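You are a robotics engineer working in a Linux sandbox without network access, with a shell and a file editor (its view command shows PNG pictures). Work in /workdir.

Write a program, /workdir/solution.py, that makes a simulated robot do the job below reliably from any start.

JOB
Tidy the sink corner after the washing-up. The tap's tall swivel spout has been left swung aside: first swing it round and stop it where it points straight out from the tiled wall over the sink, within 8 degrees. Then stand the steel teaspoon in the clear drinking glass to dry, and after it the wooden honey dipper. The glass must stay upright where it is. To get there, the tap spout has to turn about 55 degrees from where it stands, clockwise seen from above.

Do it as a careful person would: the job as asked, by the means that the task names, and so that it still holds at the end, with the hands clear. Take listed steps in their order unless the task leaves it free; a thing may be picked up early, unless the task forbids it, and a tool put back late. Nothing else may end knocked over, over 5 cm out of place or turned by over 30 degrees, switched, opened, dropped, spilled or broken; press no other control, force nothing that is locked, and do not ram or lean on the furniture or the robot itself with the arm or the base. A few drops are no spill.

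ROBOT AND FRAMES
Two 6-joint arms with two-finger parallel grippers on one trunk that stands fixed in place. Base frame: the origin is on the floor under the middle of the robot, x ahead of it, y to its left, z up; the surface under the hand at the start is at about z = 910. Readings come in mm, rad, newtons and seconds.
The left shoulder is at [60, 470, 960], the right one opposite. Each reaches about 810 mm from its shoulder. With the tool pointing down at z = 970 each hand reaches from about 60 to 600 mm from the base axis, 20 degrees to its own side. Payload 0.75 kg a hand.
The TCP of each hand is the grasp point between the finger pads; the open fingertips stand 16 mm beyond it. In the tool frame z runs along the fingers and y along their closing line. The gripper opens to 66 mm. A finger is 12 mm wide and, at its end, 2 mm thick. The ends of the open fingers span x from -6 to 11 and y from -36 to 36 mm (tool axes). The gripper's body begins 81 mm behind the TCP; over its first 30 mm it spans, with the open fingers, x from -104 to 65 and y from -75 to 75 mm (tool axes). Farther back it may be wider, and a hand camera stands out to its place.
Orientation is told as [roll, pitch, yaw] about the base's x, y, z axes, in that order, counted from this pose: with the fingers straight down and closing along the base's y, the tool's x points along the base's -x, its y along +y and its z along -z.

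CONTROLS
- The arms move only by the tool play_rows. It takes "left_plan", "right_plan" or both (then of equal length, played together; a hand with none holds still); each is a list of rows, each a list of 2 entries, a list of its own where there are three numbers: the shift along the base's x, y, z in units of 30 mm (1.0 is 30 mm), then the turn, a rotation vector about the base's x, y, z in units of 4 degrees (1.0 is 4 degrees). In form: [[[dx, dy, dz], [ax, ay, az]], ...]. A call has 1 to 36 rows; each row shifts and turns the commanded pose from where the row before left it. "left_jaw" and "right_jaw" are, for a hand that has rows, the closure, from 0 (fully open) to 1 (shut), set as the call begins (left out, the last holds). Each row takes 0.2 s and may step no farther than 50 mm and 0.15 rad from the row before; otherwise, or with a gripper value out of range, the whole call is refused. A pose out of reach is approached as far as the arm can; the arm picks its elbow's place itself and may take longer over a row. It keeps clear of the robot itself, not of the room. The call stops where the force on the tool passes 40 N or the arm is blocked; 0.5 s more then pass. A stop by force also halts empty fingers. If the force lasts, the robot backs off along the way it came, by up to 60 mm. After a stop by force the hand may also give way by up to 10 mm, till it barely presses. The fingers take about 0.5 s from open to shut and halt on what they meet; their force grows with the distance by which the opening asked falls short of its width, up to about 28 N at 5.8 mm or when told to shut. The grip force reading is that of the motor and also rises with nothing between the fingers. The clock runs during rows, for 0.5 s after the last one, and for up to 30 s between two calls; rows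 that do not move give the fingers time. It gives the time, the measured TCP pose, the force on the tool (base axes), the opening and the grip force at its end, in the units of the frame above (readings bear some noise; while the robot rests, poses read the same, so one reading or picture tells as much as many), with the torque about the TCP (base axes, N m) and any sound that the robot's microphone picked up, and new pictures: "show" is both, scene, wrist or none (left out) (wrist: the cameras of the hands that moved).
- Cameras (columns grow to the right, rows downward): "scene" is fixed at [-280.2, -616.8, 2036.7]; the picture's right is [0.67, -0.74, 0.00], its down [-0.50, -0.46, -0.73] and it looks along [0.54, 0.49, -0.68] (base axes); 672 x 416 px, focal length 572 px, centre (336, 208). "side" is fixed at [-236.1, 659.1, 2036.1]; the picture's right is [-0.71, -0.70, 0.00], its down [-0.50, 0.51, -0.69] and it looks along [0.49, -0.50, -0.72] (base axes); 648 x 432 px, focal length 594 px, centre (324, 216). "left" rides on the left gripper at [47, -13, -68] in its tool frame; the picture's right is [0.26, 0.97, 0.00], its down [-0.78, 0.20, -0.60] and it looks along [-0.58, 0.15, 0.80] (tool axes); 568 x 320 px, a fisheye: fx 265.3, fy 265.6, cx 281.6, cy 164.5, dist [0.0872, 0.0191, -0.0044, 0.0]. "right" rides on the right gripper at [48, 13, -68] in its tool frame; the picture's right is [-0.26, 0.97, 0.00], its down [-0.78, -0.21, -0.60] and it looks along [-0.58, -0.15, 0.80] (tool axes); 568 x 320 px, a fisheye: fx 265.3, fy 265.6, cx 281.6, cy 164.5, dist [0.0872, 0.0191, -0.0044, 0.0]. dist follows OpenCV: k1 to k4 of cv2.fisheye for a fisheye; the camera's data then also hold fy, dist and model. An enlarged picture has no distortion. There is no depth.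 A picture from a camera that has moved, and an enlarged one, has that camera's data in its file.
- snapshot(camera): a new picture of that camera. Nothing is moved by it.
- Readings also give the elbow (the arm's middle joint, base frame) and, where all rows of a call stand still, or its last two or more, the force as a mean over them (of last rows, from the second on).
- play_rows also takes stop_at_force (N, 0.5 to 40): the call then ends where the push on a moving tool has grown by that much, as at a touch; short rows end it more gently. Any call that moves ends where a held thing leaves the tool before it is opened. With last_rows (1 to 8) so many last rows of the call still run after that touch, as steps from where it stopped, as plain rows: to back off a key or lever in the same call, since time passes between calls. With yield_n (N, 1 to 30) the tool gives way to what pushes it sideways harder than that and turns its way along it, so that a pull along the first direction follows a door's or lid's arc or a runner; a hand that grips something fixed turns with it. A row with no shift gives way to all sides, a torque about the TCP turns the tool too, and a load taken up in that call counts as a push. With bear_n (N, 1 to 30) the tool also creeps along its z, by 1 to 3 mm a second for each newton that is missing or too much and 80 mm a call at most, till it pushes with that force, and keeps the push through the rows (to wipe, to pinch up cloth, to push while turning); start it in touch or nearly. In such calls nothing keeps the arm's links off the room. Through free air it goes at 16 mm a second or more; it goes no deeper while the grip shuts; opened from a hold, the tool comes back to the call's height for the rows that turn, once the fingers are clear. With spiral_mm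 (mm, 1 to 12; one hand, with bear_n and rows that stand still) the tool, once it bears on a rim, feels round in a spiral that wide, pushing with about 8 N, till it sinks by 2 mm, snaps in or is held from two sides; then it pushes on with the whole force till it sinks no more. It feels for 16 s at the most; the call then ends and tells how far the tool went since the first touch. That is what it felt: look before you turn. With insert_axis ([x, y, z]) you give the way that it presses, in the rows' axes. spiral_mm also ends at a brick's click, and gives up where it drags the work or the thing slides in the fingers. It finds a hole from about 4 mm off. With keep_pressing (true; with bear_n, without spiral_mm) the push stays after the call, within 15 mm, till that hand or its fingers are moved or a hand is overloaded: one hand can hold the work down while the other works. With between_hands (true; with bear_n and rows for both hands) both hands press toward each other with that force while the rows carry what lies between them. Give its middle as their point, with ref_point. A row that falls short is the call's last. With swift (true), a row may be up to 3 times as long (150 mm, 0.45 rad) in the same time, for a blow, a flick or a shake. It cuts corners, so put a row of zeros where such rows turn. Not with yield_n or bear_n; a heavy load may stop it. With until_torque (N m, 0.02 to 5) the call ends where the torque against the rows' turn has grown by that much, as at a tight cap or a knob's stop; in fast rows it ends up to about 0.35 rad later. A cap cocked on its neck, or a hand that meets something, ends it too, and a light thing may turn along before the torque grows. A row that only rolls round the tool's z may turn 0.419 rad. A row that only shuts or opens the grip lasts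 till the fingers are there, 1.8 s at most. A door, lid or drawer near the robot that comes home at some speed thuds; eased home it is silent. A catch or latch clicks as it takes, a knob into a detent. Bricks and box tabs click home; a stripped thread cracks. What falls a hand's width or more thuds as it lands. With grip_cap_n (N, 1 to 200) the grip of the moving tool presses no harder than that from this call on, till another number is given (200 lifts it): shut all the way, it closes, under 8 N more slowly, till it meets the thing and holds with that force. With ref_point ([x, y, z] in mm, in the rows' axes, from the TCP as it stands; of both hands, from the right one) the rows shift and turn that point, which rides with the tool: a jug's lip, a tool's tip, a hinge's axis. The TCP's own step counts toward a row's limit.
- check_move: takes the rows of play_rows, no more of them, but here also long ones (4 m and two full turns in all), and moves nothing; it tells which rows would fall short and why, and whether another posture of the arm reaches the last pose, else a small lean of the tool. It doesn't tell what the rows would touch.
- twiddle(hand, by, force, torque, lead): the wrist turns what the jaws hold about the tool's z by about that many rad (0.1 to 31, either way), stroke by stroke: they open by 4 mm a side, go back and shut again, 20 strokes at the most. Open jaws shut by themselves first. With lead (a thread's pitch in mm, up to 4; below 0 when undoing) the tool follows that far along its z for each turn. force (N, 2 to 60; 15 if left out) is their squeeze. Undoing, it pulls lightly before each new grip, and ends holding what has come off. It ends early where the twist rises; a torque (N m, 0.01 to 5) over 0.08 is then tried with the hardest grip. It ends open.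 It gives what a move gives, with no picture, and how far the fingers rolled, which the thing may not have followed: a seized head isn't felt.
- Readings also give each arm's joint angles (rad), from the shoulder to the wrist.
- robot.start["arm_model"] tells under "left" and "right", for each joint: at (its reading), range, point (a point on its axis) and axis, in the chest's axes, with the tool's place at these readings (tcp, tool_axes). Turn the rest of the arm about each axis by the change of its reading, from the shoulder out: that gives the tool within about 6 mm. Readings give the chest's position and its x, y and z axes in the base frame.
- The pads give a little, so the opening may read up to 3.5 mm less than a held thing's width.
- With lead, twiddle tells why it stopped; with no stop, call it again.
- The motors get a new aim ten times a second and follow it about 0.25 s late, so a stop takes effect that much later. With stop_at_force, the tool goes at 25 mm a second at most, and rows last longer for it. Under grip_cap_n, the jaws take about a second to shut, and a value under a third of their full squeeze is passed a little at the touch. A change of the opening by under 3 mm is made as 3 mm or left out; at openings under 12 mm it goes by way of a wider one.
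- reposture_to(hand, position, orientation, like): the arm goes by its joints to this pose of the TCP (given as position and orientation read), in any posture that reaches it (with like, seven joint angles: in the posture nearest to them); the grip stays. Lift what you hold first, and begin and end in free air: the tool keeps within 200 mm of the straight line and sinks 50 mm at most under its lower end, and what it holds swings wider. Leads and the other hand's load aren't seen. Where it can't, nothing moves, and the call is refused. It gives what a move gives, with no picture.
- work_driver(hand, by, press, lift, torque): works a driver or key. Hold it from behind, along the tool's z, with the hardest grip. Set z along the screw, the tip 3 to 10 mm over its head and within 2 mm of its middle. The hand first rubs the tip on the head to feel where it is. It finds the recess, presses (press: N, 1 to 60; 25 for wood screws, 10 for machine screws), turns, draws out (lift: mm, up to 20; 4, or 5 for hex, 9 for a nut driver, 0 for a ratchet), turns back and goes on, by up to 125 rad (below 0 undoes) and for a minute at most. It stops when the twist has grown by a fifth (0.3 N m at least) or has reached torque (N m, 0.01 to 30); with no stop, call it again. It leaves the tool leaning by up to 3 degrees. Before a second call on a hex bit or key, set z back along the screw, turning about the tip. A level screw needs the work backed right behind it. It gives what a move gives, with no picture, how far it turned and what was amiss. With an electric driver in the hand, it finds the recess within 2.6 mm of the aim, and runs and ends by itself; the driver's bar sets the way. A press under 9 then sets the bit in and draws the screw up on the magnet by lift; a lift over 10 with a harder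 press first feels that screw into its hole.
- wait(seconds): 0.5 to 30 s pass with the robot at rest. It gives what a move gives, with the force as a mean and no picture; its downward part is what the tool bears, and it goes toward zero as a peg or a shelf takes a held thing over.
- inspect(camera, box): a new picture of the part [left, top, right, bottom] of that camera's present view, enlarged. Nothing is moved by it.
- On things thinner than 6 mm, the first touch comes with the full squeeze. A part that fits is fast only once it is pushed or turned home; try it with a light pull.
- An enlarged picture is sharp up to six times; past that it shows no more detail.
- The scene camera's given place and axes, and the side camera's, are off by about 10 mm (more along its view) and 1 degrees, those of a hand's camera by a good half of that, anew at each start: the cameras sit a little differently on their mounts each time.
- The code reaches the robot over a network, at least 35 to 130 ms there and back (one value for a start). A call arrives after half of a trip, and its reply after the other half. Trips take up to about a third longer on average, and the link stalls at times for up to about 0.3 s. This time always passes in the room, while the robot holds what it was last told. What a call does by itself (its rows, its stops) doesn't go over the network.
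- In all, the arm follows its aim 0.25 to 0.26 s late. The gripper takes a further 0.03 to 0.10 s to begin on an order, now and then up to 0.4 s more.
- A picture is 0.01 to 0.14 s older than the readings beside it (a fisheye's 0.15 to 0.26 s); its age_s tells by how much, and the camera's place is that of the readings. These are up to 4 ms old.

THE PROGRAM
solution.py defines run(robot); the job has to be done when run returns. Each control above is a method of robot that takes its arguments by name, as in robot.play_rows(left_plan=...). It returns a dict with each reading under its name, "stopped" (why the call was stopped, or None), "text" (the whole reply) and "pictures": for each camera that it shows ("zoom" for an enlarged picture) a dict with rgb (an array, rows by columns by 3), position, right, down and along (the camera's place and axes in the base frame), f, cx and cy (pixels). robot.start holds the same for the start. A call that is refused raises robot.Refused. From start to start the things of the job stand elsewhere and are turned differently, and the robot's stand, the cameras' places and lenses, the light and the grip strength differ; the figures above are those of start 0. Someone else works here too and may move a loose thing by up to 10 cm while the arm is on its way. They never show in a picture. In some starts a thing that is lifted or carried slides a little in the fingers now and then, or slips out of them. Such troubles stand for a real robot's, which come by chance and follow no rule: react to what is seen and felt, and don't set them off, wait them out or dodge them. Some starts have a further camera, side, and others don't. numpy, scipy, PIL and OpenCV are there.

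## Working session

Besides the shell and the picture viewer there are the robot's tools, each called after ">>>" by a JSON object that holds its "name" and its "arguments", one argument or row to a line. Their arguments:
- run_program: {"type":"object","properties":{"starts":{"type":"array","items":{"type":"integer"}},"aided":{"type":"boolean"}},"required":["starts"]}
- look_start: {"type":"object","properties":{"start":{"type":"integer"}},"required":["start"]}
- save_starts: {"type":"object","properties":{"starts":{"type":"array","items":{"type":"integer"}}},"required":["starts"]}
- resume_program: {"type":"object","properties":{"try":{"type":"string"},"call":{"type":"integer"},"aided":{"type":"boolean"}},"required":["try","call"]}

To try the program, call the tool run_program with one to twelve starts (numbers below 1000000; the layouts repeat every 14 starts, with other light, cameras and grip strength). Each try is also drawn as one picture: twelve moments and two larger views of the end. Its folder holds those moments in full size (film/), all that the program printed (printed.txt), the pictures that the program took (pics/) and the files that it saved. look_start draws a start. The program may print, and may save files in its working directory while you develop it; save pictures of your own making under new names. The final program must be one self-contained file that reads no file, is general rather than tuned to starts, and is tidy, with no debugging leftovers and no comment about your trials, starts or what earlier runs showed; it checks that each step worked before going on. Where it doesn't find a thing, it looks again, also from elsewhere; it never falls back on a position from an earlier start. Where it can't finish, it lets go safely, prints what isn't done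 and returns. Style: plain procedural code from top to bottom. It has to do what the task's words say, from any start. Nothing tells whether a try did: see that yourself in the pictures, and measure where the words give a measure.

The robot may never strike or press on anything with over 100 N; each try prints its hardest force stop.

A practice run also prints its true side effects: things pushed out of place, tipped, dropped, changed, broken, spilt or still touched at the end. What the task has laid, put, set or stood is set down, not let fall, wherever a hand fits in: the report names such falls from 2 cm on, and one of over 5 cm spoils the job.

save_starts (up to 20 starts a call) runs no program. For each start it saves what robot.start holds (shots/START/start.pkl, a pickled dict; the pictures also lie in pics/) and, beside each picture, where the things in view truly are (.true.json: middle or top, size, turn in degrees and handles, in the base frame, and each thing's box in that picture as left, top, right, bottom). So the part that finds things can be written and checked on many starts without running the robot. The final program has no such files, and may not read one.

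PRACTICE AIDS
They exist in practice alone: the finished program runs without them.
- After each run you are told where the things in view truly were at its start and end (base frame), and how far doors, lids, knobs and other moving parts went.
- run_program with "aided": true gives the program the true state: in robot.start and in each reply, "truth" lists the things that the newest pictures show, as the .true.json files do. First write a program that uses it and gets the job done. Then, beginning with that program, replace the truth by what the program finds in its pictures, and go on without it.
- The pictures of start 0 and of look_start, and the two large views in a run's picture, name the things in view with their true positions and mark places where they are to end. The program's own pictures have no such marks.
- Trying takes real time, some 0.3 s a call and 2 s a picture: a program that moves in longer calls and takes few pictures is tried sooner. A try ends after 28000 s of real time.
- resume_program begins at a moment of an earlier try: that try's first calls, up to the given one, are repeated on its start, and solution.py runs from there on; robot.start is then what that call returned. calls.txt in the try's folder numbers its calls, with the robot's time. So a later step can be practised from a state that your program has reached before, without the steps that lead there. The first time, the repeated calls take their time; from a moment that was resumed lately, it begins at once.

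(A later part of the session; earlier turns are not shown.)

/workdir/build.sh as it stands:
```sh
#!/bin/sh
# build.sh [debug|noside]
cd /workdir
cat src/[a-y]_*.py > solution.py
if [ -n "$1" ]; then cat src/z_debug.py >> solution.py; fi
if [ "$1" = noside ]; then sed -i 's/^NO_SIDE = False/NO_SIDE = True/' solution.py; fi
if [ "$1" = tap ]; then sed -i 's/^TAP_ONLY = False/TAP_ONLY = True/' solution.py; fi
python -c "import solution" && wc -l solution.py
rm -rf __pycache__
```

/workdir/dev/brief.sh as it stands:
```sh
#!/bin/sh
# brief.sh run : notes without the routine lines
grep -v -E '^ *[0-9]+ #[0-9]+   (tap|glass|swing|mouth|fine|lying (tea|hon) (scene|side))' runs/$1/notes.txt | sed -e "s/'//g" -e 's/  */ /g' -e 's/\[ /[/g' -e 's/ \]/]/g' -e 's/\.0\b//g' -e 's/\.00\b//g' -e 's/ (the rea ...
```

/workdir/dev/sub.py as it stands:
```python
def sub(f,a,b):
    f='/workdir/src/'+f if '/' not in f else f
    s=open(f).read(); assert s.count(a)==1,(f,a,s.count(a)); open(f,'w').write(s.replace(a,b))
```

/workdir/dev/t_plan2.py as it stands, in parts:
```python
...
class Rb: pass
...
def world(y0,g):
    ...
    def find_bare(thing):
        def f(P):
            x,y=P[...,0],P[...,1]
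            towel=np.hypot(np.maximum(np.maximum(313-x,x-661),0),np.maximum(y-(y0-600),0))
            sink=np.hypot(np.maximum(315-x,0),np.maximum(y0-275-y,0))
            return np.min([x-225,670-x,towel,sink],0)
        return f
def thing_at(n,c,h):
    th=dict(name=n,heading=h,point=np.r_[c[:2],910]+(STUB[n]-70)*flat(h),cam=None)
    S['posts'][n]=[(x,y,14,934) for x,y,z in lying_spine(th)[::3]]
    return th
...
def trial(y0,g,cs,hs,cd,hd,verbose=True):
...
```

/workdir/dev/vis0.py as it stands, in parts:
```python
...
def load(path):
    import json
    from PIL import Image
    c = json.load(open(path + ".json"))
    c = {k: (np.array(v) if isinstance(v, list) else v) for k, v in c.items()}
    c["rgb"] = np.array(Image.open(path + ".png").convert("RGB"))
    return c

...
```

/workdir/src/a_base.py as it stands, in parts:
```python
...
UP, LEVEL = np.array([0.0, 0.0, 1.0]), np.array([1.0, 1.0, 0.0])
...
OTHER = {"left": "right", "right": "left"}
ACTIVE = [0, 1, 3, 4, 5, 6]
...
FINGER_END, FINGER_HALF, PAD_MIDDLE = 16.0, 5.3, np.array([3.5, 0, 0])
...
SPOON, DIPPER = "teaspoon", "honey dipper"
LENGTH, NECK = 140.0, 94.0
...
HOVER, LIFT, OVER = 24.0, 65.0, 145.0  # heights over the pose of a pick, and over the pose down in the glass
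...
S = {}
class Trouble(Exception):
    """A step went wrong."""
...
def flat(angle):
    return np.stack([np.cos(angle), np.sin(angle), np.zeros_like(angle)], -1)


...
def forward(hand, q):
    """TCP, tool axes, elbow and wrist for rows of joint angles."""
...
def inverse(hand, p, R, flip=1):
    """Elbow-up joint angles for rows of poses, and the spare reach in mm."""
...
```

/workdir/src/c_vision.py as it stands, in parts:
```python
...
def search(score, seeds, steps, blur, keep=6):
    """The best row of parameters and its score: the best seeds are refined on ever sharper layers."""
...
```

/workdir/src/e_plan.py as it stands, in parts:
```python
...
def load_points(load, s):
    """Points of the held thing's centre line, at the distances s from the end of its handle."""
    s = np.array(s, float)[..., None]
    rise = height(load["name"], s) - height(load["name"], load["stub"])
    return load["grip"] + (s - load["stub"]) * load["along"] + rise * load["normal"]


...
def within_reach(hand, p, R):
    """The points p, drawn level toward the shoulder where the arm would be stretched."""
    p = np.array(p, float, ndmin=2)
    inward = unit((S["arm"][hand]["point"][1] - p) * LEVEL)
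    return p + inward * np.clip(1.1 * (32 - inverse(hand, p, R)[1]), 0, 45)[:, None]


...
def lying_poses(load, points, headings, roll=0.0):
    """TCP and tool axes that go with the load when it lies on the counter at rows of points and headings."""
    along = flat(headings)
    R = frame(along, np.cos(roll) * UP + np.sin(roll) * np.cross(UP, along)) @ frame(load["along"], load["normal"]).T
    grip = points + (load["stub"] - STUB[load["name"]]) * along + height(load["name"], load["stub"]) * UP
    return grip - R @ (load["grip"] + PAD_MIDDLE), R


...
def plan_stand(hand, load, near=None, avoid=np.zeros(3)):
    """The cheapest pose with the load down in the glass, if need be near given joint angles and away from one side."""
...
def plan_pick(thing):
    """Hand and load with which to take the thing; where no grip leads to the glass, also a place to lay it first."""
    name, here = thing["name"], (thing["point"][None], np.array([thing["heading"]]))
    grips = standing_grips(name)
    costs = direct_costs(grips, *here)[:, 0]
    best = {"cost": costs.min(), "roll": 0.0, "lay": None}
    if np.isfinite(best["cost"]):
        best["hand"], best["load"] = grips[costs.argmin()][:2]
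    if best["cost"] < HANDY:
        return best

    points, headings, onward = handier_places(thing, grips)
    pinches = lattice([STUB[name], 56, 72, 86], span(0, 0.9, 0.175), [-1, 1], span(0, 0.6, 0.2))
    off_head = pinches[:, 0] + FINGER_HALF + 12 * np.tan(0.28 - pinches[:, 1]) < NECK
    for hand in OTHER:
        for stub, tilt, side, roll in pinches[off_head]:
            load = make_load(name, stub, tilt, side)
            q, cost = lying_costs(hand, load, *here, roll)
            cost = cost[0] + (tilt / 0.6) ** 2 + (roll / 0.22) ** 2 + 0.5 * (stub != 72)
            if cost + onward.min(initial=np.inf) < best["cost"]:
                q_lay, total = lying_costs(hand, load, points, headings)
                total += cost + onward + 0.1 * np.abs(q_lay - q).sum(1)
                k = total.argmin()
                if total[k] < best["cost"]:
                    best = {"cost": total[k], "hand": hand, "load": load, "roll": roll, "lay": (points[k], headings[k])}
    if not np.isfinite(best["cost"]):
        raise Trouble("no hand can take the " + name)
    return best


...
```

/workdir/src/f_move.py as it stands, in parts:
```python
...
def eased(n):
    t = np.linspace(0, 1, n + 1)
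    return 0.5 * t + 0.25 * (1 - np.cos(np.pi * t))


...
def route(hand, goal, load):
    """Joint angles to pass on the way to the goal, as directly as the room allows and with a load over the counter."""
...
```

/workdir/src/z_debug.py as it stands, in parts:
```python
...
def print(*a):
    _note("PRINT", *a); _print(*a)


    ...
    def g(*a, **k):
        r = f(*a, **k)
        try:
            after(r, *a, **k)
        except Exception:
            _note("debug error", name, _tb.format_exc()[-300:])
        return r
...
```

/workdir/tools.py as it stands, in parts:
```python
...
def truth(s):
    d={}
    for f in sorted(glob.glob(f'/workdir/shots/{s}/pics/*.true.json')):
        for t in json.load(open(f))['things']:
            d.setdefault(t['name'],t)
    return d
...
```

View /workdir/pics/m.png

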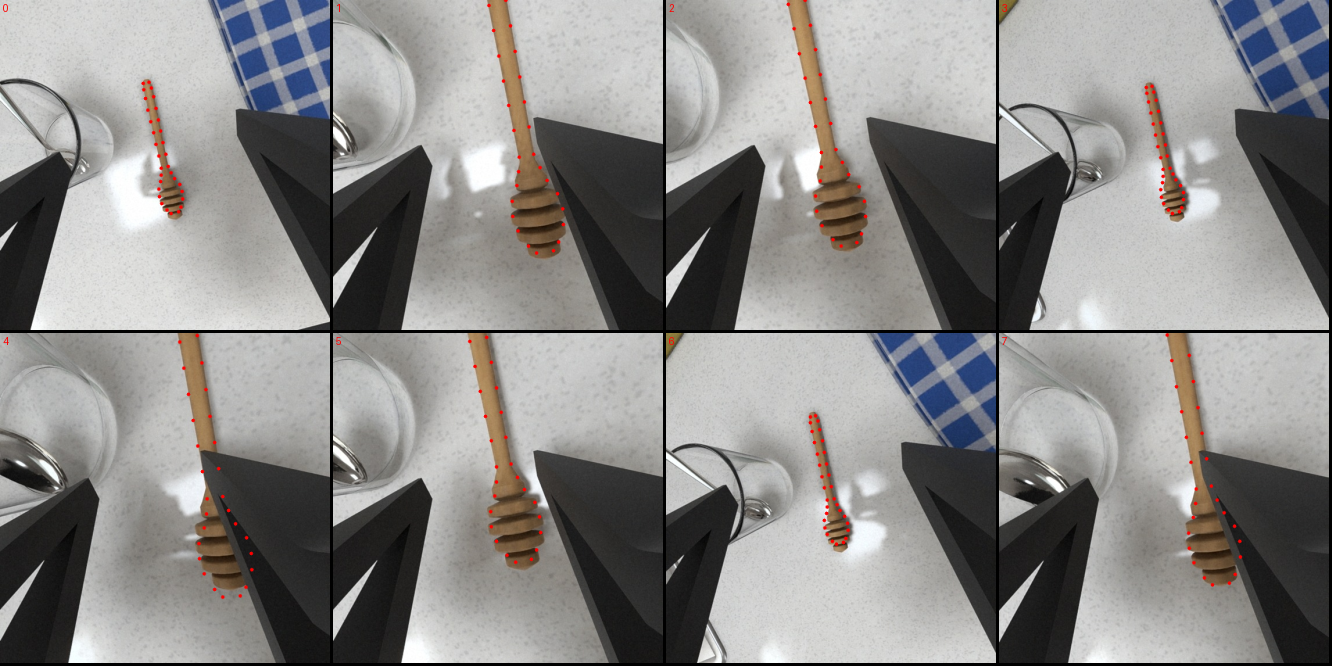

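```bash
cd /workdir && cat > dev/t_plan4.py <<'EOF'
__name__='x'
exec(open('/workdir/dev/t_plan2.py').read())
import collections
rng=np.random.default_rng(int(sys.argv[1])); C=collections.Counter()
for k in range(int(sys.argv[2])):
    T=tools.truth(k%14); g=np.array(T['tumbler']['centre']); y0=T['tap spout']['pivot'][1]; P=[]
    for n in (SPOON,DIPPER):
        while True:
            c=np.array(T[n]['centre'])+rng.uniform(0,100)*flat(rng.uniform(0,6.28)); h=np.radians(T[n]['yaw'])+rng.normal(0,0.3)
            line=c+np.linspace(-70,70,8)[:,None]*flat(h)
            world(y0,np.r_[g[:2],910])
            if find_bare(None)(line).min()>10 and np.linalg.norm((line-g)[:,:2],axis=1).min()>60 and (not P or cdist(line,P[0][2]).min()>30): break
        P.append((c,h,line))
    out=trial(y0,g,P[0][0],P[0][1],P[1][0],P[1][1],verbose=False)
    C['s '+out[0]]+=1; C['d '+out[1]]+=1
    if 'X' in ''.join(out) or 'W' in ''.join(out): print(k,out,g[:2],[(p[0][:2].round(),round(np.degrees(p[1]))) for p in P],flush=True)
print(sorted(C.items()))
EOF
export OMP_NUM_THREADS=1; timeout 570 python dev/t_plan4.py 1 56 & timeout 570 python dev/t_plan4.py 2 56; wait
```

```text
2 ['X', 'd'] [271.  40.] [(array([ 303., -153.]), 85), (array([ 345., -112.]), -97)]
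29 ['d', 'X'] [358.  22.] [(array([269.,  40.]), -73), (array([394., -37.]), -137)]
37 ['X', 'd'] [503.  -9.] [(array([317., -73.]), -161), (array([401., -84.]), 17)]
[('d Rd', 7), ('d d', 36), ('d rd', 13), ('s d', 53), ('s rd', 3)]
[('d Rd', 3), ('d X', 1), ('d d', 40), ('d rd', 12), ('s X', 2), ('s d', 52), ('s rd', 2)]
```

```bash
cd /workdir && cat > /tmp/e.py <<'EOF'
exec(open('dev/sub.py').read())
sub('e_plan.py','''    if not np.isfinite(best["cost"]):
        raise Trouble("no hand can take the " + name)
    return best
''','''    if np.isfinite(best["cost"]):
        return best
    if name == SPOON and S["posts"].pop(DIPPER, None):  # as a last resort, the fingers may brush the dipper
        return plan_pick(thing)
    raise Trouble("no hand can take the " + name)
''')
EOF
python /tmp/e.py; cat > dev/t_plan5.py <<'EOF'
__name__='x'
exec(open('/workdir/dev/t_plan2.py').read())
if 'old' in sys.argv: exec(open('/workdir/src_bak_023/e_plan.py').read())
for k,g,cs,hs,cd,hd in ((2,(271,40),(303,-153),85,(345,-112),-97),(29,(358,22),(269,40),-73,(394,-37),-137),(37,(503,-9),(317,-73),-161,(401,-84),17)):
    T=tools.truth(k%14); print(k)
    trial(T['tap spout']['pivot'][1],np.array(g,float),np.array(cs,float),np.radians(hs),np.array(cd,float),np.radians(hd))
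EOF
export OMP_NUM_THREADS=1; python dev/t_plan5.py old > /tmp/o.txt & python dev/t_plan5.py; wait; cat /tmp/o.txt
```

```text
2
    tea  [r c0.8 t20 s-1 st40 r0 stand c0.3 hd44 pitch31 spot[-4. -3.] lean14@40 room[16.]] 4.0
    hon  [r c1.7 t5 s-1 st26 r0 stand c1.3 hd107 pitch14 spot[-16. -10.] lean14@120 room[-1.]] 1.9
29
    tea  [l c0.7 t15 s-1 st40 r0 stand c0.4 hd-31 pitch26 spot[-4.  3.] lean14@-40 room[16.]] 1.2
    hon  NONE 2.9
37
    tea  [r c1.2 t5 s-1 st40 r0 stand c0.5 hd78 pitch16 spot[-2. -4.] lean14@80 room[16.]] 1.9
    hon  [r c1.5 t15 s-1 st26 r0 stand c1.0 hd17 pitch22 spot[  2. -16.] lean14@-20 room[-1.]] 1.0
2
    tea  NONE 2.5
    hon  [r c1.2 t5 s-1 st26 r0 stand c0.8 hd101 pitch11 spot[15. -4.] lean14@60 room[1.]] 2.0
29
    tea  [l c0.7 t15 s-1 st40 r0 stand c0.4 hd-31 pitch26 spot[-4.  3.] lean14@-40 room[16.]] 1.0
    hon  [r c10.3 t-30 s-1 st86 r0 lay [ -30. -150.] -20] [r c1.4 t15 s1 st26 r0 stand c1.0 hd32 pitch23 spot[-6. 15.] lean14@60 room[-1.]] 3.5
37
    tea  [r c7.6 t-20 s-1 st86 r0 lay [  30. -120.] 4] [r c0.7 t10 s1 st40 r0 stand c0.4 hd71 pitch21 spot[-3. -4.] lean14@60 room[17.]] 2.1
    hon  [r c1.5 t15 s-1 st26 r0 stand c1.1 hd17 pitch22 spot[ -6. -18.] lean14@-20 room[-1.]] 1.2
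```

```bash
cd /workdir && cat > /tmp/e.py <<'EOF'
exec(open('dev/sub.py').read())
sub('e_plan.py','''    off_head = pinches[:, 0] + FINGER_HALF + 12 * np.tan(0.28 - pinches[:, 1]) < NECK
    for hand in OTHER:
        for stub, tilt, side, roll in pinches[off_head]:
''','''    for hand in OTHER:
        for stub, tilt, side, roll in pinches:
''')
sub('e_plan.py','''            cost = cost[0] + (tilt / 0.6) ** 2 + (roll / 0.22) ** 2 + 0.5 * (stub != 72)
''','''            on_head = stub + FINGER_HALF + 12 * np.tan(0.28 - tilt) > NECK
            cost = cost[0] + (tilt / 0.6) ** 2 + (roll / 0.22) ** 2 + 0.5 * (stub != 72) + 4 * on_head
''')
EOF
python /tmp/e.py; export OMP_NUM_THREADS=1; python dev/t_plan5.py & python dev/t_plan2.py | grep -E "lay|NONE"; wait; ./build.sh debug
```

```text
2
    tea  [r c0.8 t20 s-1 st40 r0 stand c0.3 hd44 pitch31 spot[-4. -3.] lean14@40 room[16.]] 4.3
    hon  [r c1.7 t5 s-1 st26 r0 stand c1.3 hd107 pitch14 spot[-16. -10.] lean14@120 room[-1.]] 1.7
29
    tea  [l c0.7 t15 s-1 st40 r0 stand c0.4 hd-31 pitch26 spot[-4.  3.] lean14@-40 room[16.]] 0.8
    hon  [r c14.3 t-30 s-1 st86 r0 lay [ -30. -150.] -20] [r c1.4 t15 s1 st26 r0 stand c1.0 hd32 pitch23 spot[-6. 15.] lean14@60 room[-1.]] 4.0
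37
    tea  [r c11.6 t-20 s-1 st86 r0 lay [  30. -120.] 4] [r c0.7 t10 s1 st40 r0 stand c0.4 hd71 pitch21 spot[-3. -4.] lean14@60 room[17.]] 2.3
    hon  [r c1.5 t15 s-1 st26 r0 stand c1.1 hd17 pitch22 spot[ -6. -18.] lean14@-20 room[-1.]] 1.1
    hon  [r c6.8 t-20 s1 st72 r0 lay [-210.   30.] -28] [r c1.5 t15 s-1 st26 r0 stand c1.2 hd14 pitch23 spot[ -6. -18.] lean14@-20 room[-1.]] 4.4
    hon  [r c7.9 t-30 s-1 st72 r11 lay [-120.  -30.] -16] [r c1.5 t20 s1 st26 r0 stand c1.0 hd71 pitch28 spot[-18.   0.] lean14@100 room[-1.]] 3.0
    hon  [r c6.3 t-10 s1 st72 r0 lay [-180.    0.] -1] [r c1.6 t10 s1 st26 r0 stand c1.2 hd98 pitch19 spot[-16. -10.] lean14@120 room[-1.]] 3.7
1563 solution.py
```

>>> {"name": "run_program", "arguments": {
  "starts": [1018,38,10,66,35],
  "aided": true
}}

```text
start 1018: the program ran to its end; ended at 418 s after 412 calls; force stops 0; side effects: none; picture: runs/026_start1018/film.png
truly, at the start (base frame, mm): tap spout middle [733.0, 281.0, 1182.0], turned to 55.0 degrees (shut 0.0, open 60.0); teaspoon middle [282.0, -126.0, 917.0], turned 4.0 degrees; tumbler middle [484.0, -88.0, 956.0], turned 82.0 degrees; honey dipper middle [452.0, -167.0, 922.0], turned 173.0 degrees; tea towel middle [488.0, -373.0, 913.0], its own corners [[313.0, -271.0, 911.0], [316.0, -276.0, 913.0], [322.0, -274.0, 914.0], [327.0, -274.0, 916.0]], 27% lying open; mini oven temperature dial middle [411.0, 784.0, 1102.0], turned to 0.0 degrees (shut 0.0, open 270.0); mini oven timer dial middle [411.0, 784.0, 1004.0], turned to 0.0 degrees (shut 0.0, open 270.0)
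truly, at the end (base frame, mm): tap spout middle [700.0, 346.0, 1182.0], turned to -1.0 degrees (shut 0.0, open 60.0); teaspoon middle [497.0, -87.0, 978.0], turned 177.0 degrees; tumbler middle [484.0, -88.0, 956.0], turned 82.0 degrees; honey dipper middle [503.0, -68.0, 991.0], turned -129.0 degrees; tea towel middle [488.0, -373.0, 913.0], its own corners [[313.0, -271.0, 911.0], [316.0, -276.0, 913.0], [322.0, -274.0, 914.0], [327.0, -274.0, 916.0]], 27% lying open; mini oven temperature dial middle [411.0, 784.0, 1102.0], turned to 0.0 degrees (shut 0.0, open 270.0); mini oven timer dial middle [411.0, 784.0, 1004.0], turned to 0.0 degrees (shut 0.0, open 270.0)
truly, parts that move: tap spout turns from 0 (shut) to 60 (open) degrees: 55 at the start, -2.7 to 55 on the way, -1 at the end; mini oven temperature dial turns from 0 (shut) to 270 (open) degrees: 0 at the start, 0 to 0 on the way, 0 at the end; mini oven timer dial turns from 0 (shut) to 270 (open) degrees: 0 at the start, 0 to 0 on the way, 0 at the end; tap lever turns from 0 (shut) to 40 (open) degrees: 0 at the start, 0 to 0 on the way, 0 at the end; washing-up liquid pump slides from 0 (shut) to 13 (open) mm: -0 at the start, -0 to -0 on the way, -0 at the end
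Trying again: the teaspoon is not under the fingers
Trying again: the honey dipper is not where it was seen
Done.

start 38: the program ran to its end; ended at 379 s after 404 calls; force stops 0; side effects: none; picture: runs/026_start38/film.png
truly, at the start (base frame, mm): tap spout middle [733.0, 281.0, 1182.0], turned to 55.0 degrees (shut 0.0, open 60.0); teaspoon middle [282.0, -126.0, 917.0], turned 4.0 degrees; tumbler middle [484.0, -88.0, 956.0], turned 82.0 degrees; honey dipper middle [452.0, -167.0, 922.0], turned 173.0 degrees; tea towel middle [488.0, -373.0, 913.0], its own corners [[313.0, -271.0, 911.0], [316.0, -276.0, 913.0], [322.0, -274.0, 914.0], [327.0, -274.0, 916.0]], 27% lying open; mini oven temperature dial middle [411.0, 784.0, 1102.0], turned to 0.0 degrees (shut 0.0, open 270.0); mini oven timer dial middle [411.0, 784.0, 1004.0], turned to 0.0 degrees (shut 0.0, open 270.0)
truly, at the end (base frame, mm): tap spout middle [700.0, 344.0, 1182.0], turned to 1.0 degrees (shut 0.0, open 60.0); teaspoon middle [488.0, -76.0, 977.0], turned -113.0 degrees; tumbler middle [484.0, -88.0, 956.0], turned 82.0 degrees; honey dipper middle [456.0, -82.0, 988.0], turned 10.0 degrees; tea towel middle [488.0, -373.0, 913.0], its own corners [[313.0, -271.0, 911.0], [316.0, -276.0, 913.0], [322.0, -274.0, 914.0], [327.0, -274.0, 916.0]], 27% lying open; mini oven temperature dial middle [411.0, 784.0, 1102.0], turned to 0.0 degrees (shut 0.0, open 270.0); mini oven timer dial middle [411.0, 784.0, 1004.0], turned to 0.0 degrees (shut 0.0, open 270.0)
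truly, parts that move: tap spout turns from 0 (shut) to 60 (open) degrees: 55 at the start, 1 to 55 on the way, 1 at the end; mini oven temperature dial turns from 0 (shut) to 270 (open) degrees: 0 at the start, 0 to 0 on the way, 0 at the end; mini oven timer dial turns from 0 (shut) to 270 (open) degrees: 0 at the start, 0 to 0 on the way, 0 at the end; tap lever turns from 0 (shut) to 40 (open) degrees: 0 at the start, 0 to 0 on the way, 0 at the end; washing-up liquid pump slides from 0 (shut) to 13 (open) mm: -0 at the start, -0 to -0 on the way, -0 at the end; sink unit cupboard door turns from 0 (shut) to 94 (open) degrees: 0 at the start, 0 to 0 on the way, 0 at the end
Done.

start 10: the program ran to its end; ended at 751 s after 740 calls; force stops 0; side effects: none; picture: runs/026_start10/film.png
truly, at the start (base frame, mm): tap spout middle [733.0, 281.0, 1182.0], turned to 55.0 degrees (shut 0.0, open 60.0); teaspoon middle [282.0, -126.0, 917.0], turned 4.0 degrees; tumbler middle [484.0, -88.0, 956.0], turned 82.0 degrees; honey dipper middle [452.0, -167.0, 922.0], turned 173.0 degrees; tea towel middle [488.0, -373.0, 913.0], its own corners [[313.0, -271.0, 911.0], [316.0, -276.0, 913.0], [322.0, -274.0, 914.0], [327.0, -274.0, 916.0]], 27% lying open; mini oven temperature dial middle [411.0, 784.0, 1102.0], turned to 0.0 degrees (shut 0.0, open 270.0); mini oven timer dial middle [411.0, 784.0, 1004.0], turned to 0.0 degrees (shut 0.0, open 270.0)
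truly, at the end (base frame, mm): tap spout middle [700.0, 342.0, 1182.0], turned to 2.2 degrees (shut 0.0, open 60.0); teaspoon middle [498.0, -87.0, 978.0], turned 178.0 degrees; tumbler middle [485.0, -87.0, 956.0], turned 83.0 degrees; honey dipper middle [510.0, -78.0, 989.0], turned 152.0 degrees; tea towel middle [488.0, -373.0, 913.0], its own corners [[313.0, -271.0, 911.0], [316.0, -276.0, 913.0], [322.0, -274.0, 914.0], [327.0, -274.0, 916.0]], 27% lying open; mini oven temperature dial middle [411.0, 784.0, 1102.0], turned to 0.0 degrees (shut 0.0, open 270.0); mini oven timer dial middle [411.0, 784.0, 1004.0], turned to 0.0 degrees (shut 0.0, open 270.0)
truly, parts that move: tap spout turns from 0 (shut) to 60 (open) degrees: 55 at the start, 2.2 to 55.1 on the way, 2.2 at the end; mini oven temperature dial turns from 0 (shut) to 270 (open) degrees: 0 at the start, 0 to 0 on the way, 0 at the end; mini oven timer dial turns from 0 (shut) to 270 (open) degrees: 0 at the start, 0 to 0 on the way, 0 at the end; tap lever turns from 0 (shut) to 40 (open) degrees: 0 at the start, 0 to 0 on the way, 0 at the end; washing-up liquid pump slides from 0 (shut) to 13 (open) mm: -0 at the start, -0 to -0 on the way, -0 at the end; sink unit cupboard door turns from 0 (shut) to 94 (open) degrees: 0 at the start, 0 to 0 on the way, 0 at the end
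Trying again: the honey dipper is not where it was seen
Trying again: the honey dipper could not be seen over the glass
Trying again: the honey dipper could not be seen over the glass
Done.

start 66: the program ran to its end; ended at 147 s after 122 calls; force stops 0; side effects: teaspoon on the floor; picture: runs/026_start66/film.png
truly, at the start (base frame, mm): tap spout middle [733.0, 281.0, 1182.0], turned to 55.0 degrees (shut 0.0, open 60.0); teaspoon middle [282.0, -126.0, 917.0], turned 4.0 degrees; tumbler middle [484.0, -88.0, 956.0], turned 82.0 degrees; honey dipper middle [452.0, -167.0, 922.0], turned 173.0 degrees; tea towel middle [488.0, -373.0, 913.0], its own corners [[313.0, -271.0, 911.0], [316.0, -276.0, 913.0], [322.0, -274.0, 914.0], [327.0, -274.0, 916.0]], 27% lying open; mini oven temperature dial middle [411.0, 784.0, 1102.0], turned to 0.0 degrees (shut 0.0, open 270.0); mini oven timer dial middle [411.0, 784.0, 1004.0], turned to 0.0 degrees (shut 0.0, open 270.0)
truly, at the end (base frame, mm): tap spout middle [700.0, 342.0, 1182.0], turned to 2.2 degrees (shut 0.0, open 60.0); teaspoon middle [265.0, -34.0, 7.0], turned -69.0 degrees; tumbler middle [484.0, -88.0, 956.0], turned 82.0 degrees; honey dipper middle [452.0, -167.0, 922.0], turned 173.0 degrees; tea towel middle [488.0, -373.0, 913.0], its own corners [[313.0, -271.0, 911.0], [316.0, -276.0, 913.0], [322.0, -274.0, 914.0], [327.0, -274.0, 916.0]], 27% lying open; mini oven temperature dial middle [411.0, 784.0, 1102.0], turned to 0.0 degrees (shut 0.0, open 270.0); mini oven timer dial middle [411.0, 784.0, 1004.0], turned to 0.0 degrees (shut 0.0, open 270.0)
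truly, parts that move: tap spout turns from 0 (shut) to 60 (open) degrees: 55 at the start, 2.2 to 55 on the way, 2.2 at the end; mini oven temperature dial turns from 0 (shut) to 270 (open) degrees: 0 at the start, 0 to 0 on the way, 0 at the end; mini oven timer dial turns from 0 (shut) to 270 (open) degrees: 0 at the start, 0 to 0 on the way, 0 at the end; tap lever turns from 0 (shut) to 40 (open) degrees: 0 at the start, 0 to 0 on the way, 0 at the end; washing-up liquid pump slides from 0 (shut) to 13 (open) mm: -0 at the start, -0 to -0 on the way, -0 at the end; sink unit cupboard door turns from 0 (shut) to 94 (open) degrees: 0 at the start, 0 to 0 on the way, 0 at the end
Trying again: the right hand lost what it held
Gave up: the teaspoon was not found
Not done: stand the teaspoon in the glass; stand the honey dipper in the glass

start 35: the program ran to its end; ended at 385 s after 434 calls; force stops 0; side effects: none; picture: runs/026_start35/film.png
truly, at the start (base frame, mm): tap spout middle [733.0, 281.0, 1182.0], turned to 55.0 degrees (shut 0.0, open 60.0); teaspoon middle [402.0, -160.0, 917.0], turned 145.0 degrees; tumbler middle [414.0, -29.0, 956.0], turned -38.0 degrees; honey dipper middle [593.0, -228.0, 922.0], turned -174.0 degrees; tea towel middle [488.0, -373.0, 913.0], its own corners [[313.0, -271.0, 911.0], [316.0, -276.0, 913.0], [322.0, -274.0, 914.0], [327.0, -274.0, 916.0]], 27% lying open
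truly, at the end (base frame, mm): tap spout middle [700.0, 350.0, 1182.0], turned to -3.6 degrees (shut 0.0, open 60.0); teaspoon middle [427.0, -27.0, 977.0], turned -175.0 degrees; tumbler middle [414.0, -29.0, 956.0], turned -38.0 degrees; honey dipper middle [425.0, -3.0, 991.0], turned -81.0 degrees; tea towel middle [488.0, -373.0, 913.0], its own corners [[313.0, -271.0, 911.0], [316.0, -276.0, 913.0], [322.0, -274.0, 914.0], [327.0, -274.0, 916.0]], 27% lying open
truly, parts that move: tap spout turns from 0 (shut) to 60 (open) degrees: 55 at the start, -3.6 to 55 on the way, -3.6 at the end; tap lever turns from 0 (shut) to 40 (open) degrees: 0 at the start, 0 to 0 on the way, 0 at the end; washing-up liquid pump slides from 0 (shut) to 13 (open) mm: -0 at the start, -0 to -0 on the way, -0 at the end; sink unit cupboard door turns from 0 (shut) to 94 (open) degrees: 0 at the start, 0 to 0 on the way, 0 at the end
Done.
```

```bash
cd /workdir && dev/brief.sh 026_start66 200 | sed -n '/PLAN/,$p' | head -20; sed -n 60,80p runs/026_start66/calls.txt; ls runs/026_start66/film; echo; dev/brief.sh 026_start10 230 | sed -n '/PLAN honey/,$p' | grep -vE "lying|touch" | head -40
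```

```text
 37 #48 PLAN teaspoon right cost 0.77 tilt 20 side 1 stub 40 roll 0 lay None
 55 #50 lying tea right err [-16.2 12.8] 0 sure 0.48
 62 #57 lying tea right close err [-16.1 5.5] -1 sure 0.67
 74 #70 touch [0.6 0.2 -1.2] [-3.6, -7.2, 11.9]
 76 #71 shut 6.80 28.10
 81 #74 STOPPED stopped in row 6 (right hand): the held thing left the tool; the commanded pose is now the measured one [(right, [-1.4, -2, -2.3], array([140.]))]
 81 #74 PRINT Trying again: the right hand lost what it held
 112 #105 lying tea right err [-33.1 -62.7] 171 sure 0.24
 112 #105 lying hon right err [15.1 -2.2] 3 sure 0.85
 118 #108 lying tea right err [423.7 -290.4] -28 sure 0.34
 118 #108 lying hon right err [21.4 1.5] -1 sure 0.69
 124 #111 lying tea right err [457.1 202.8] -35 sure 0.35
 124 #111 lying hon right err [20.9 10.] 4 sure 0.87
 129 #114 lying tea right err [422.8 -306.5] 170 sure 0.33
 129 #114 lying hon right err [23.1 48.3] 3 sure 0.70
 134 #116 lying tea left err [439.7 -334.6] -30 sure 0.30
 134 #116 lying hon left err [19.2 5.4] 2 sure 0.76
 140 #119 lying tea left err [463.3 207.] 172 sure 0.28
 140 #119 lying hon left err [231.4 80.] -54 sure 0.34
 140 #119 PRINT Gave up: the teaspoon was not found
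60 65.6 s play_rows
61 66.5 s play_rows
62 67.3 s play_rows
63 68.1 s play_rows
64 69.0 s play_rows
65 69.8 s play_rows
66 70.6 s play_rows
67 71.5 s play_rows
68 72.3 s play_rows
69 73.1 s play_rows
70 74.0 s play_rows
71 75.6 s play_rows
72 77.4 s play_rows
73 78.4 s play_rows
74 80.8 s play_rows
75 88.0 s play_rows
76 88.8 s play_rows
77 90.5 s play_rows
78 90.6 s inspect
79 90.8 s inspect
80 91.0 s inspect
00_0s.png
01_15s.png
02_20s.png
03_32s.png
04_55s.png
05_66s.png
06_71s.png
07_88s.png
08_100s.png
09_123s.png
10_134s.png
11_147s.png

 156 #160 PLAN honey dipper right cost 7.66 tilt -30.08 side -1 stub 72 roll 0.20 lay (array([387.5, -136.7, 910.]), np.float64(2.748893571891069))
 197 #189 shut 5.70 32.90
 220 #211 LAID
 229 #226 PLAN honey dipper right cost 6.71 tilt -10 side -1 stub 26 roll 0 lay None
 244 #229 PRINT Trying again: the honey dipper is not where it was seen
 251 #255 PLAN honey dipper right cost 6.50 tilt -10 side -1 stub 26 roll 0 lay None
 294 #283 shut 6.80 33.10
 310 #295 held 6.80 [scene 0.76, side 0.72, left 0.71] sure [56. 63. 43.] d [-18.5 30. 17.5] stub 34.10 turn 1 tip [-10.5 17. 183.2] mid [5. 17.6 251.7] true [3. 17. 253.] tilt 82 yaw -168 z [1091, 1235]
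 310 #295 STOOD [] [49. 46. 30.] hd 176 mid [9. 0.3 67.] true [13. 0. 68.] tilt 54 yaw 175 z [916, 1039]
 310 #295 SPOT [1.5 13.5 0.] lean 14@20 err 4 pitch -0 short [15.3] room [2.4] cost 6
 320 #300 sink 12 [0.3 0.6 -1.1] [1.5, 0.5, 4.6]
 320 #307 held 6.80 [scene 0.76, side 0.38, left 0.71] sure [56. 59.] d [-0.5 -0.5 -1.3] stub 35.90 turn 1 tip [1.5 12.3 124.] mid [17.1 18.4 192.1] true [15. 21. 193.] tilt 83 yaw -147 z [1031, 1175]
 335 #322 sink 5 [-0.5 0. 0.3] [1.3, 1, 5]
 335 #329 held 6.80 [scene 0.43, side 0.42, left 0.59] sure [79.] d [5.5 1.6 -1.] stub 39.14 turn 3 tip [3. 18.2 55.6] mid [21.5 22.3 123.1] true [15. 25. 123.] tilt 83 yaw -146 z [961, 1105]
 342 #336 sink 4 [0.1 -0.3 0.7] [-1.4, -1.6, 6.9]
 357 #361 PRINT Trying again: the honey dipper could not be seen over the glass
 384 #380 LAID
 400 #397 PLAN honey dipper right cost 4.73 tilt 0 side -1 stub 72 roll 0 lay (array([362.5, -174.2, 910.]), np.float64(2.748893571891069))
 439 #424 shut 6.10 33
 459 #443 LAID
 467 #458 PLAN honey dipper right cost 0.97 tilt 5 side -1 stub 26 roll 0 lay None
 504 #485 shut 7.20 33.40
 520 #498 held 6.80 [scene 0.38, side 0.34, left 0.37, scene 0.41, side 0.35, left 0.43, scene 0.41, side 0.39, left 0.44, scene 0.76, side 0.69, left 0.73] sure [42. 65. 38.] d [-11.4 25.1 9.4] stub 38.72 turn 2 tip [-5.4 38.4 17
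 520 #498 STOOD [] [44. 46. 31.] hd 175 mid [10.9 -0.9 66.6] true [13. 0. 68.] tilt 54 yaw 175 z [916, 1039]
 520 #498 SPOT [4.5 9. 0.] lean 14@40 err 3 pitch 15 short [3.5] room [1.9] cost 1.11
 534 #506 sink 12 [-0. -1.1 -0.1] [-0.4, 0.5, 5.7]
 534 #513 held 6.80 [scene 0.76, side 0.46, left 0.69] sure [35. 63.] d [-4.4 -0.4 1.4] stub 37.67 turn 2 tip [5.5 13.2 111.2] mid [14.7 20.5 180.3] true [11. 24. 181.] tilt 87 yaw -118 z [1019, 1162]
 539 #523 held 6.80 [scene 0.75, side 0.49, left 0.70] sure [44. 73. 48.] d [3.5 1.9 2.1] stub 36.47 turn 2 tip [6.4 9.7 112.8] mid [20.7 21.4 180.5] true [16. 22. 179.] tilt 84 yaw -125 z [1018, 1161]
 556 #540 sink 5 [-0.4 -0. -0.2] [-0.2, 1.8, 4.9]
 556 #547 held 6.80 [scene 0.45, side 0.46, left 0.62] sure [79.] d [-3.4 -3.1 1.8] stub 31.13 turn 2 tip [3.1 4.5 30.9] mid [15.2 16.5 99.] true [13. 25. 104.] tilt 85 yaw -122 z [942, 1085]
 563 #553 sink 4 [0.1 -0.5 0.4] [1, -0.3, 5.3]
 577 #578 PRINT Trying again: the honey dipper could not be seen over the glass
 603 #597 LAID
 619 #614 PLAN honey dipper right cost 1.06 tilt 5 side -1 stub 26 roll 0 lay None
 649 #632 shut 7.20 33.30
 665 #644 held 7.20 [scene 0.34, side 0.40, left 0.40, scene 0.31, side 0.39, left 0.40, scene 0.33, side 0.40, left 0.38, scene 0.75, side 0.69, left 0.73] sure [43. 66. 42.] d [-11.7 24. 9.5] stub 32.90 turn 0 tip [-6.6 36.6 170
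 665 #644 STOOD [] [52. 44. 22.] hd 176 mid [12.1 -1.8 67.3] true [12. 0. 68.] tilt 55 yaw 178 z [915, 1040]
 665 #644 SPOT [4.5 10.5 0.] lean 14@20 err 0 pitch 14 short [0.] room [2.2] cost 0.84
 679 #652 sink 12 [-0.5 -2.6 1.] [0.4, 1.1, 5.7]
 681 #662 held 7.20 [scene 0.76, side 0.60, left 0.68] sure [37. 54. 61.] d [-4.8 6.6 -1.3] stub 37.25 turn 3 tip [3.9 13.9 112.9] mid [17.2 22.6 181.3] true [16. 22. 182.] tilt 83 yaw -141 z [1020, 1164]
```

View /workdir/runs/026_start66/film.png

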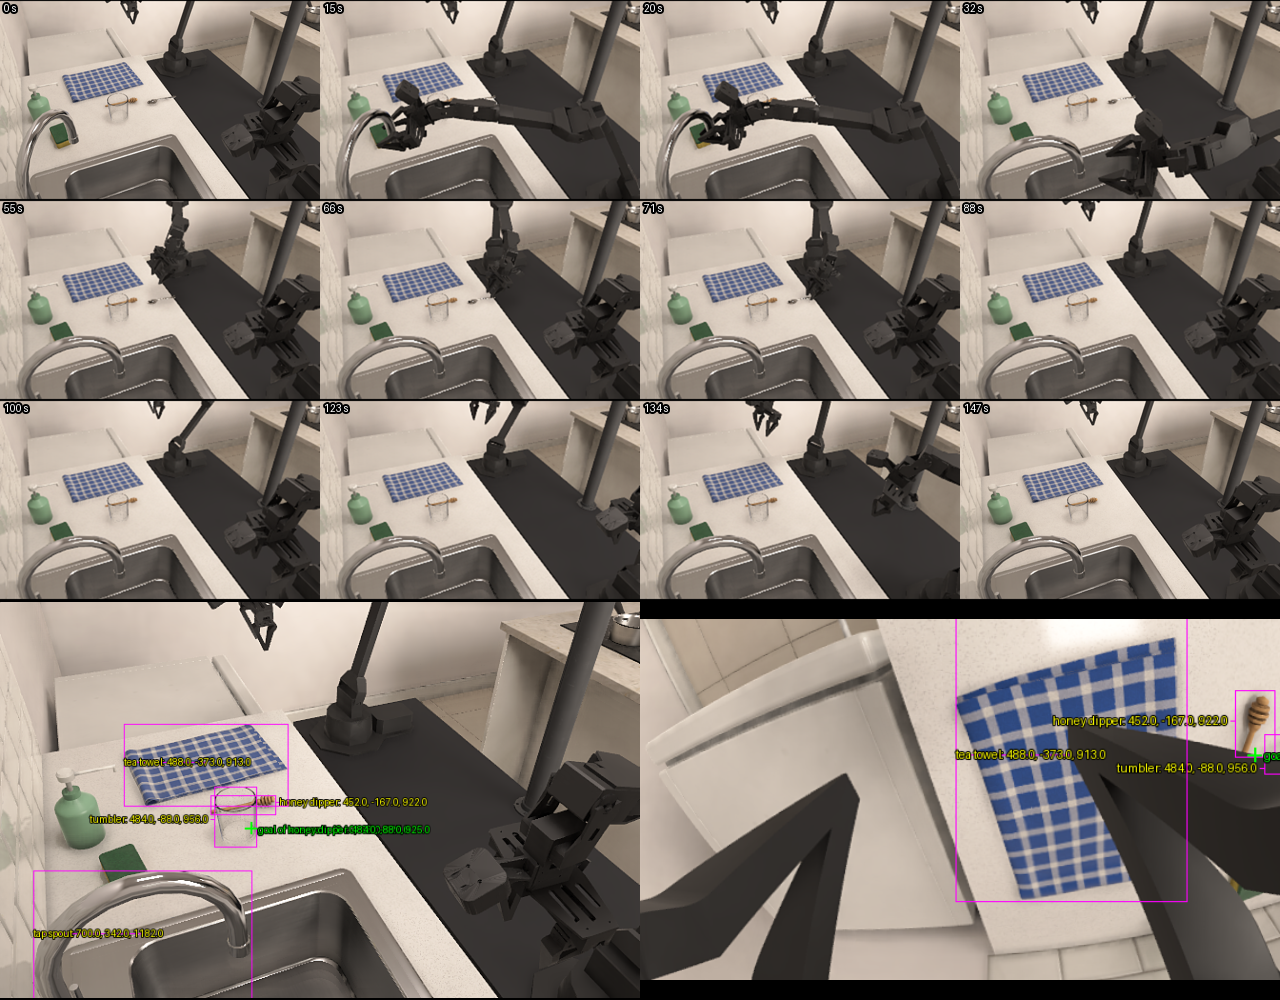

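```bash
cd /workdir && cat dev/t_route.py; grep -h "held thing left" runs/0*/notes.txt | cut -c1-70; grep -l "held thing left" runs/0*/notes.txt
```

```text
__name__='x'
exec(open('/workdir/dev/t_plan2.py').read())
np.set_printoptions(precision=0,suppress=True)
for s in range(14):
    T=tools.truth(s)
    world(T['tap spout']['pivot'][1],np.r_[T['tumbler']['centre'][:2],910])
    ths=[thing_at(n,T[n]['centre'],np.radians(T[n]['yaw'])) for n in (SPOON,DIPPER)]
    for th in ths:
        n=th['name']; pl=plan_pick(th); hand,load=pl['hand'],pl['load']
        p,R=lying_poses(load,th['point'],th['heading'],pl['roll'])
        q0=inverse(hand,within_reach(hand,p+LIFT*UP,R),R)[0][0]
        if pl['lay']:
            p2,R2=lying_poses(load,*pl['lay']); goal=inverse(hand,within_reach(hand,p2+50*UP,R2),R2)[0][0]; st=None
        else:
            st=plan_stand(hand,load); goal=st['q_over']
        last=dict(S['last']); q=np.zeros(7); q[ACTIVE]=q0; S['last']=dict(last,**{hand+'_joint angles':q,hand+'_width':7})
        t0=time.time(); way=route(hand,goal,load); dt=time.time()-t0
        direct=np.array([[q0,q0,goal,goal]]); w4=np.array([np.r_[way[:1].repeat(4-len(way),0),way]])
        qq=np.concatenate([np.linspace(a,b,12) for a,b in zip(way,way[1:])]); P,RR=forward(hand,qq)[:2]; M=P+RR@load_points(load,90)
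        qd=np.linspace(q0,goal,20); P,RR=forward(hand,qd)[:2]; Md=P+RR@load_points(load,90)
        print(s,n[:3],hand,'n',len(way),'exp %.2f -> %.2f'%(exposure(hand,direct,load)[0],exposure(hand,w4,load)[0]),'minx %.0f -> %.0f'%(Md[:,0].min(),M[:,0].min()),'len %.0f -> %.0f'%(np.linalg.norm(np.diff(Md,axis=0),axis=1).sum(),np.linalg.norm(np.diff(M,axis=0),axis=1).sum()),'from',M[0],'to',M[-1],'%.1fs'%dt)
        S['last']=last
        if n==SPOON: stand_spoon(st if st else dict(hanging=np.array([.2,0,-1]),spot=np.zeros(3)))
TROUBLE the right arm was stopped: stopped in row 5 (right hand): the 
TROUBLE the right arm was stopped: stopped in row 28 (right hand): the
TROUBLE the right arm was stopped: stopped in row 5 (right hand): the 
   54 #42 STOPPED stopped in row 6 (left hand): the held thing left th
   83 #68 STOPPED stopped in row 5 (left hand): the held thing left th
  111 #93 STOPPED stopped in row 4 (left hand): the held thing left th
   18 #12 STOPPED stopped in row 4 (left hand): the held thing left th
   74 #59 STOPPED stopped in row 6 (right hand): the held thing left t
   24 #19 STOPPED stopped in row 15 (left hand): the held thing left t
  148 #142 STOPPED stopped in row 4 (right hand): the held thing left 
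   81 #70 STOPPED stopped in row 7 (right hand): the held thing left t
  159 #169 STOPPED stopped in row 1 (right hand): the held thing left 
  216 #170 STOPPED stopped in row 6 (right hand): the held thing left 
  319 #246 STOPPED stopped in row 6 (right hand): the held thing left 
   81 #74 STOPPED stopped in row 6 (right hand): the held thing left t
runs/006_start2/notes.txt
runs/006_start8/notes.txt
runs/006_start9/notes.txt
runs/011_start5/notes.txt
runs/016_start32/notes.txt
runs/016_start38/notes.txt
runs/017_start35/notes.txt
runs/017_start36/notes.txt
runs/018_start35/notes.txt
runs/019_start46/notes.txt
runs/026_start66/notes.txt
```

```bash
cd /workdir && cat > dev/t_route2.py <<'EOF'
__name__='x'
exec(open('/workdir/dev/t_plan2.py').read())
np.set_printoptions(precision=0,suppress=True)
for s in map(int,sys.argv[1:]):
    T=tools.truth(s)
    world(T['tap spout']['pivot'][1],np.r_[T['tumbler']['centre'][:2],910])
    ths=[thing_at(n,T[n]['centre'],np.radians(T[n]['yaw'])) for n in (SPOON,DIPPER)]
    th=ths[0]
    n=th['name']; pl=plan_pick(th); hand,load=pl['hand'],pl['load']
    p,R=lying_poses(load,th['point'],th['heading'],pl['roll'])
    q0=inverse(hand,within_reach(hand,p+LIFT*UP,R),R)[0][0]
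    st=plan_stand(hand,load); goal=st['q_over']
    q=np.zeros(7); q[ACTIVE]=q0; S['last']=dict(S['last'],**{hand+'_joint angles':q,hand+'_width':7})
    way=route(hand,goal,load); q=way[:1]
    for a, b in zip(way, way[1:]):
        tcp, axes = forward(hand, np.linspace(a, b, 21))[:2]
        longest = np.linalg.norm(np.diff(tcp, axis=0), axis=1).max() / 22
        widest = Rot.from_matrix(axes[1:] @ axes[:-1].transpose(0, 2, 1)).magnitude().max() / 0.1
        k = int(np.ceil(max(20 * longest, 20 * widest, np.abs(b - a).max() / 0.14, 1)))
        q = np.r_[q, a + eased(k)[1:, None] * (b - a)]
    P,RR=forward(hand,q)[:2]; M=P+RR@load_points(load,90)-[0,0,910]
    print(s,hand,len(way),'glass',S['glass'][:2],' '.join(str(m) for m in M[::2]))
EOF
python dev/t_route2.py 0 1 2 3 4 5 6 7 8 9 10 11 12 13 | sed 's/\. */ /g; s/\[ */[/g; s/ \]/]/g'
```

```text
0 right 4 glass [438 -77] [278 -127 77] [302 -152 95] [330 -186 119] [339 -192 125] [342 -177 123] [348 -155 127] [357 -129 139] [373 -105 161] [392 -87 189] [413 -78 219] [431 -75 244] [439 -75 238] [438 -76 203]
1 left 4 glass [358 22] [268 5 78] [269 -31 80] [268 -65 78] [276 -67 84] [286 -69 91] [298 -70 99] [311 -69 108] [324 -67 116] [336 -64 124] [347 -59 132] [355 -54 139] [361 -50 146] [364 -46 153] [365 -44 160] [364 -43 167] [363 -44 175] [361 -45 183] [359 -47 191] [358 -48 198] [359 -35 202] [359 7 202]
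2 right 3 glass [271 40] [283 -106 78] [316 -101 79] [367 -101 79] [403 -106 78] [404 -98 84] [404 -90 90] [403 -80 98] [401 -70 107] [396 -59 115] [389 -49 123] [379 -37 131] [366 -26 139] [351 -14 148] [334 -1 157] [317 11 167] [302 21 178] [288 31 188] [276 38 198]
3 right 3 glass [537 11] [361 -25 78] [370 -23 83] [381 -22 89] [394 -20 96] [407 -20 105] [422 -21 114] [436 -23 124] [451 -26 134] [466 -31 143] [480 -37 154] [494 -44 164] [507 -50 175] [518 -55 185] [527 -60 194] [534 -63 201] [537 -28 203] [534 7 202]
4 right 3 glass [590 12] [449 -145 76] [474 -169 94] [502 -203 118] [511 -208 126] [515 -193 126] [519 -174 128] [525 -153 131] [531 -130 135] [538 -106 141] [544 -84 149] [551 -63 157] [557 -44 167] [564 -28 176] [570 -15 186] [575 -6 194] [579 1 201]
5 right 3 glass [548 -1] [320 -164 76] [343 -169 95] [377 -183 124] [410 -205 154] [433 -226 179] [442 -225 182] [447 -204 173] [453 -176 164] [461 -144 157] [469 -110 155] [479 -77 158] [491 -49 166] [505 -28 176] [520 -14 187] [533 -6 196] [544 -2 202]
6 left 3 glass [569 3] [305 -51 76] [322 -50 73] [345 -48 72] [373 -46 74] [405 -42 81] [437 -38 94] [467 -35 113] [493 -32 135] [512 -31 158] [526 -31 179] [535 -31 196] [546 -20 203] [566 9 203]
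7 right 3 glass [414 -29] [383 -146 78] [394 -145 75] [409 -144 74] [430 -142 77] [453 -138 86] [477 -133 102] [498 -126 124] [515 -117 149] [526 -108 173] [531 -100 194] [521 -89 201] [484 -64 199] [441 -40 199] [413 -27 202]
8 right 4 glass [455 -24] [317 -23 78] [312 -35 114] [312 -42 128] [320 -45 128] [330 -48 130] [342 -52 133] [355 -56 139] [369 -60 149] [383 -64 161] [399 -69 177] [414 -74 195] [429 -79 213] [441 -86 231] [452 -91 246] [457 -80 242] [457 -38 212]
9 right 3 glass [503 -9] [282 -50 77] [302 -48 78] [333 -45 83] [371 -42 97] [410 -39 123] [444 -36 158] [468 -32 196] [482 -28 229] [489 -25 253] [499 -14 218]
10 right 3 glass [484 -88] [299 -125 76] [329 -123 100] [358 -125 126] [366 -127 130] [375 -130 135] [385 -133 141] [395 -137 147] [404 -140 153] [413 -142 158] [421 -143 162] [429 -141 165] [437 -136 168] [445 -129 172] [453 -121 177] [462 -112 182] [469 -104 188] [477 -96 194] [483 -90 199]
11 right 3 glass [352 31] [346 -141 78] [360 -134 74] [381 -122 73] [409 -108 81] [436 -91 101] [458 -73 131] [469 -56 164] [472 -43 191] [460 -30 201] [423 -5 198] [380 18 199] [352 32 202]
12 right 3 glass [507 24] [336 -94 78] [358 -89 76] [391 -83 78] [433 -76 90] [477 -70 115] [515 -64 150] [542 -58 190] [559 -52 226] [566 -48 252] [546 -22 231] [516 11 208]
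13 left 3 glass [586 61] [282 -14 76] [301 -13 74] [328 -12 74] [362 -10 77] [400 -6 86] [438 -2 100] [475 3 120] [506 8 143] [530 12 166] [547 15 186] [559 16 202] [578 49 202]
```

```bash
cd /workdir && cat > /tmp/s.py <<'EOF'
import pickle,re,numpy as np,os
for run in '011_start5 016_start32 016_start38 017_start35 017_start36 018_start35 019_start46 026_start66'.split():
    N=open(f'runs/{run}/notes.txt').read().split('\n')
    if not os.path.exists(f'runs/{run}/log.pkl'): continue
    LL=pickle.load(open(f'runs/{run}/log.pkl','rb'))
    for i,l in enumerate(N):
        if 'held thing left' in l:
            k=int(re.search(r'#(\d+)',l).group(1)); plan=[x for x in N[:i] if 'PLAN' in x]
            if not plan: print(run,'tap'); continue
            name='teaspoon' if 'teaspoon' in plan[-1] else 'honey dipper'
            b=[x for x in LL if x['k']<k and name in x.get('T',{})]; a=[x for x in LL if x['k']>k+3 and name in x.get('T',{})]
            shut=[x for x in N[:i] if 'shut' in x][-1]
            print(run,name,re.search(r'row \d+',l).group(0),l[:11],'|',shut[:30],'| before',b[-1]['T'][name]['centre'],b[-1]['T'][name]['yaw'],'after',a[0]['T'][name]['centre'] if a else None,a[0]['T'][name]['yaw'] if a else None)
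EOF
python /tmp/s.py
```

```text
011_start5 tap
011_start5 tap
011_start5 tap
016_start32 tap
016_start38 teaspoon row 6    74 #59 S |    72 #58   shut 6.80 32.80 | before [282.0, -126.0, 917.0] 4.0 after [277.0, -118.0, 917.0] 3.0
017_start35 tap
017_start35 teaspoon row 4   148 #142  |   144 #139   shut 7.40 22.10 | before [402.0, -160.0, 917.0] 145.0 after [408.0, -188.0, 917.0] 136.0
017_start36 teaspoon row 7    81 #70 S |    76 #67   shut 6.10 33.20 | before [294.0, -25.0, 917.0] 6.0 after [166.0, -49.0, 841.0] 180.0
018_start35 teaspoon row 1   159 #169  |   154 #166   shut 7.40 21.70 | before [396.0, -93.0, 917.0] 145.0 after [401.0, -118.0, 917.0] 148.0
019_start46 teaspoon row 6   216 #170  |   214 #169   shut 6.20 22.80 | before [514.0, -114.0, 917.0] 14.0 after [507.0, -113.0, 917.0] 14.0
019_start46 teaspoon row 6   319 #246  |   314 #243   shut 6.00 22.60 | before [506.0, -107.0, 917.0] 12.0 after [475.0, -128.0, 917.0] 12.0
026_start66 teaspoon row 6    81 #74 S |    76 #71   shut 6.80 28.10 | before [282.0, -126.0, 917.0] 4.0 after [265.0, -34.0, 7.0] -69.0
```

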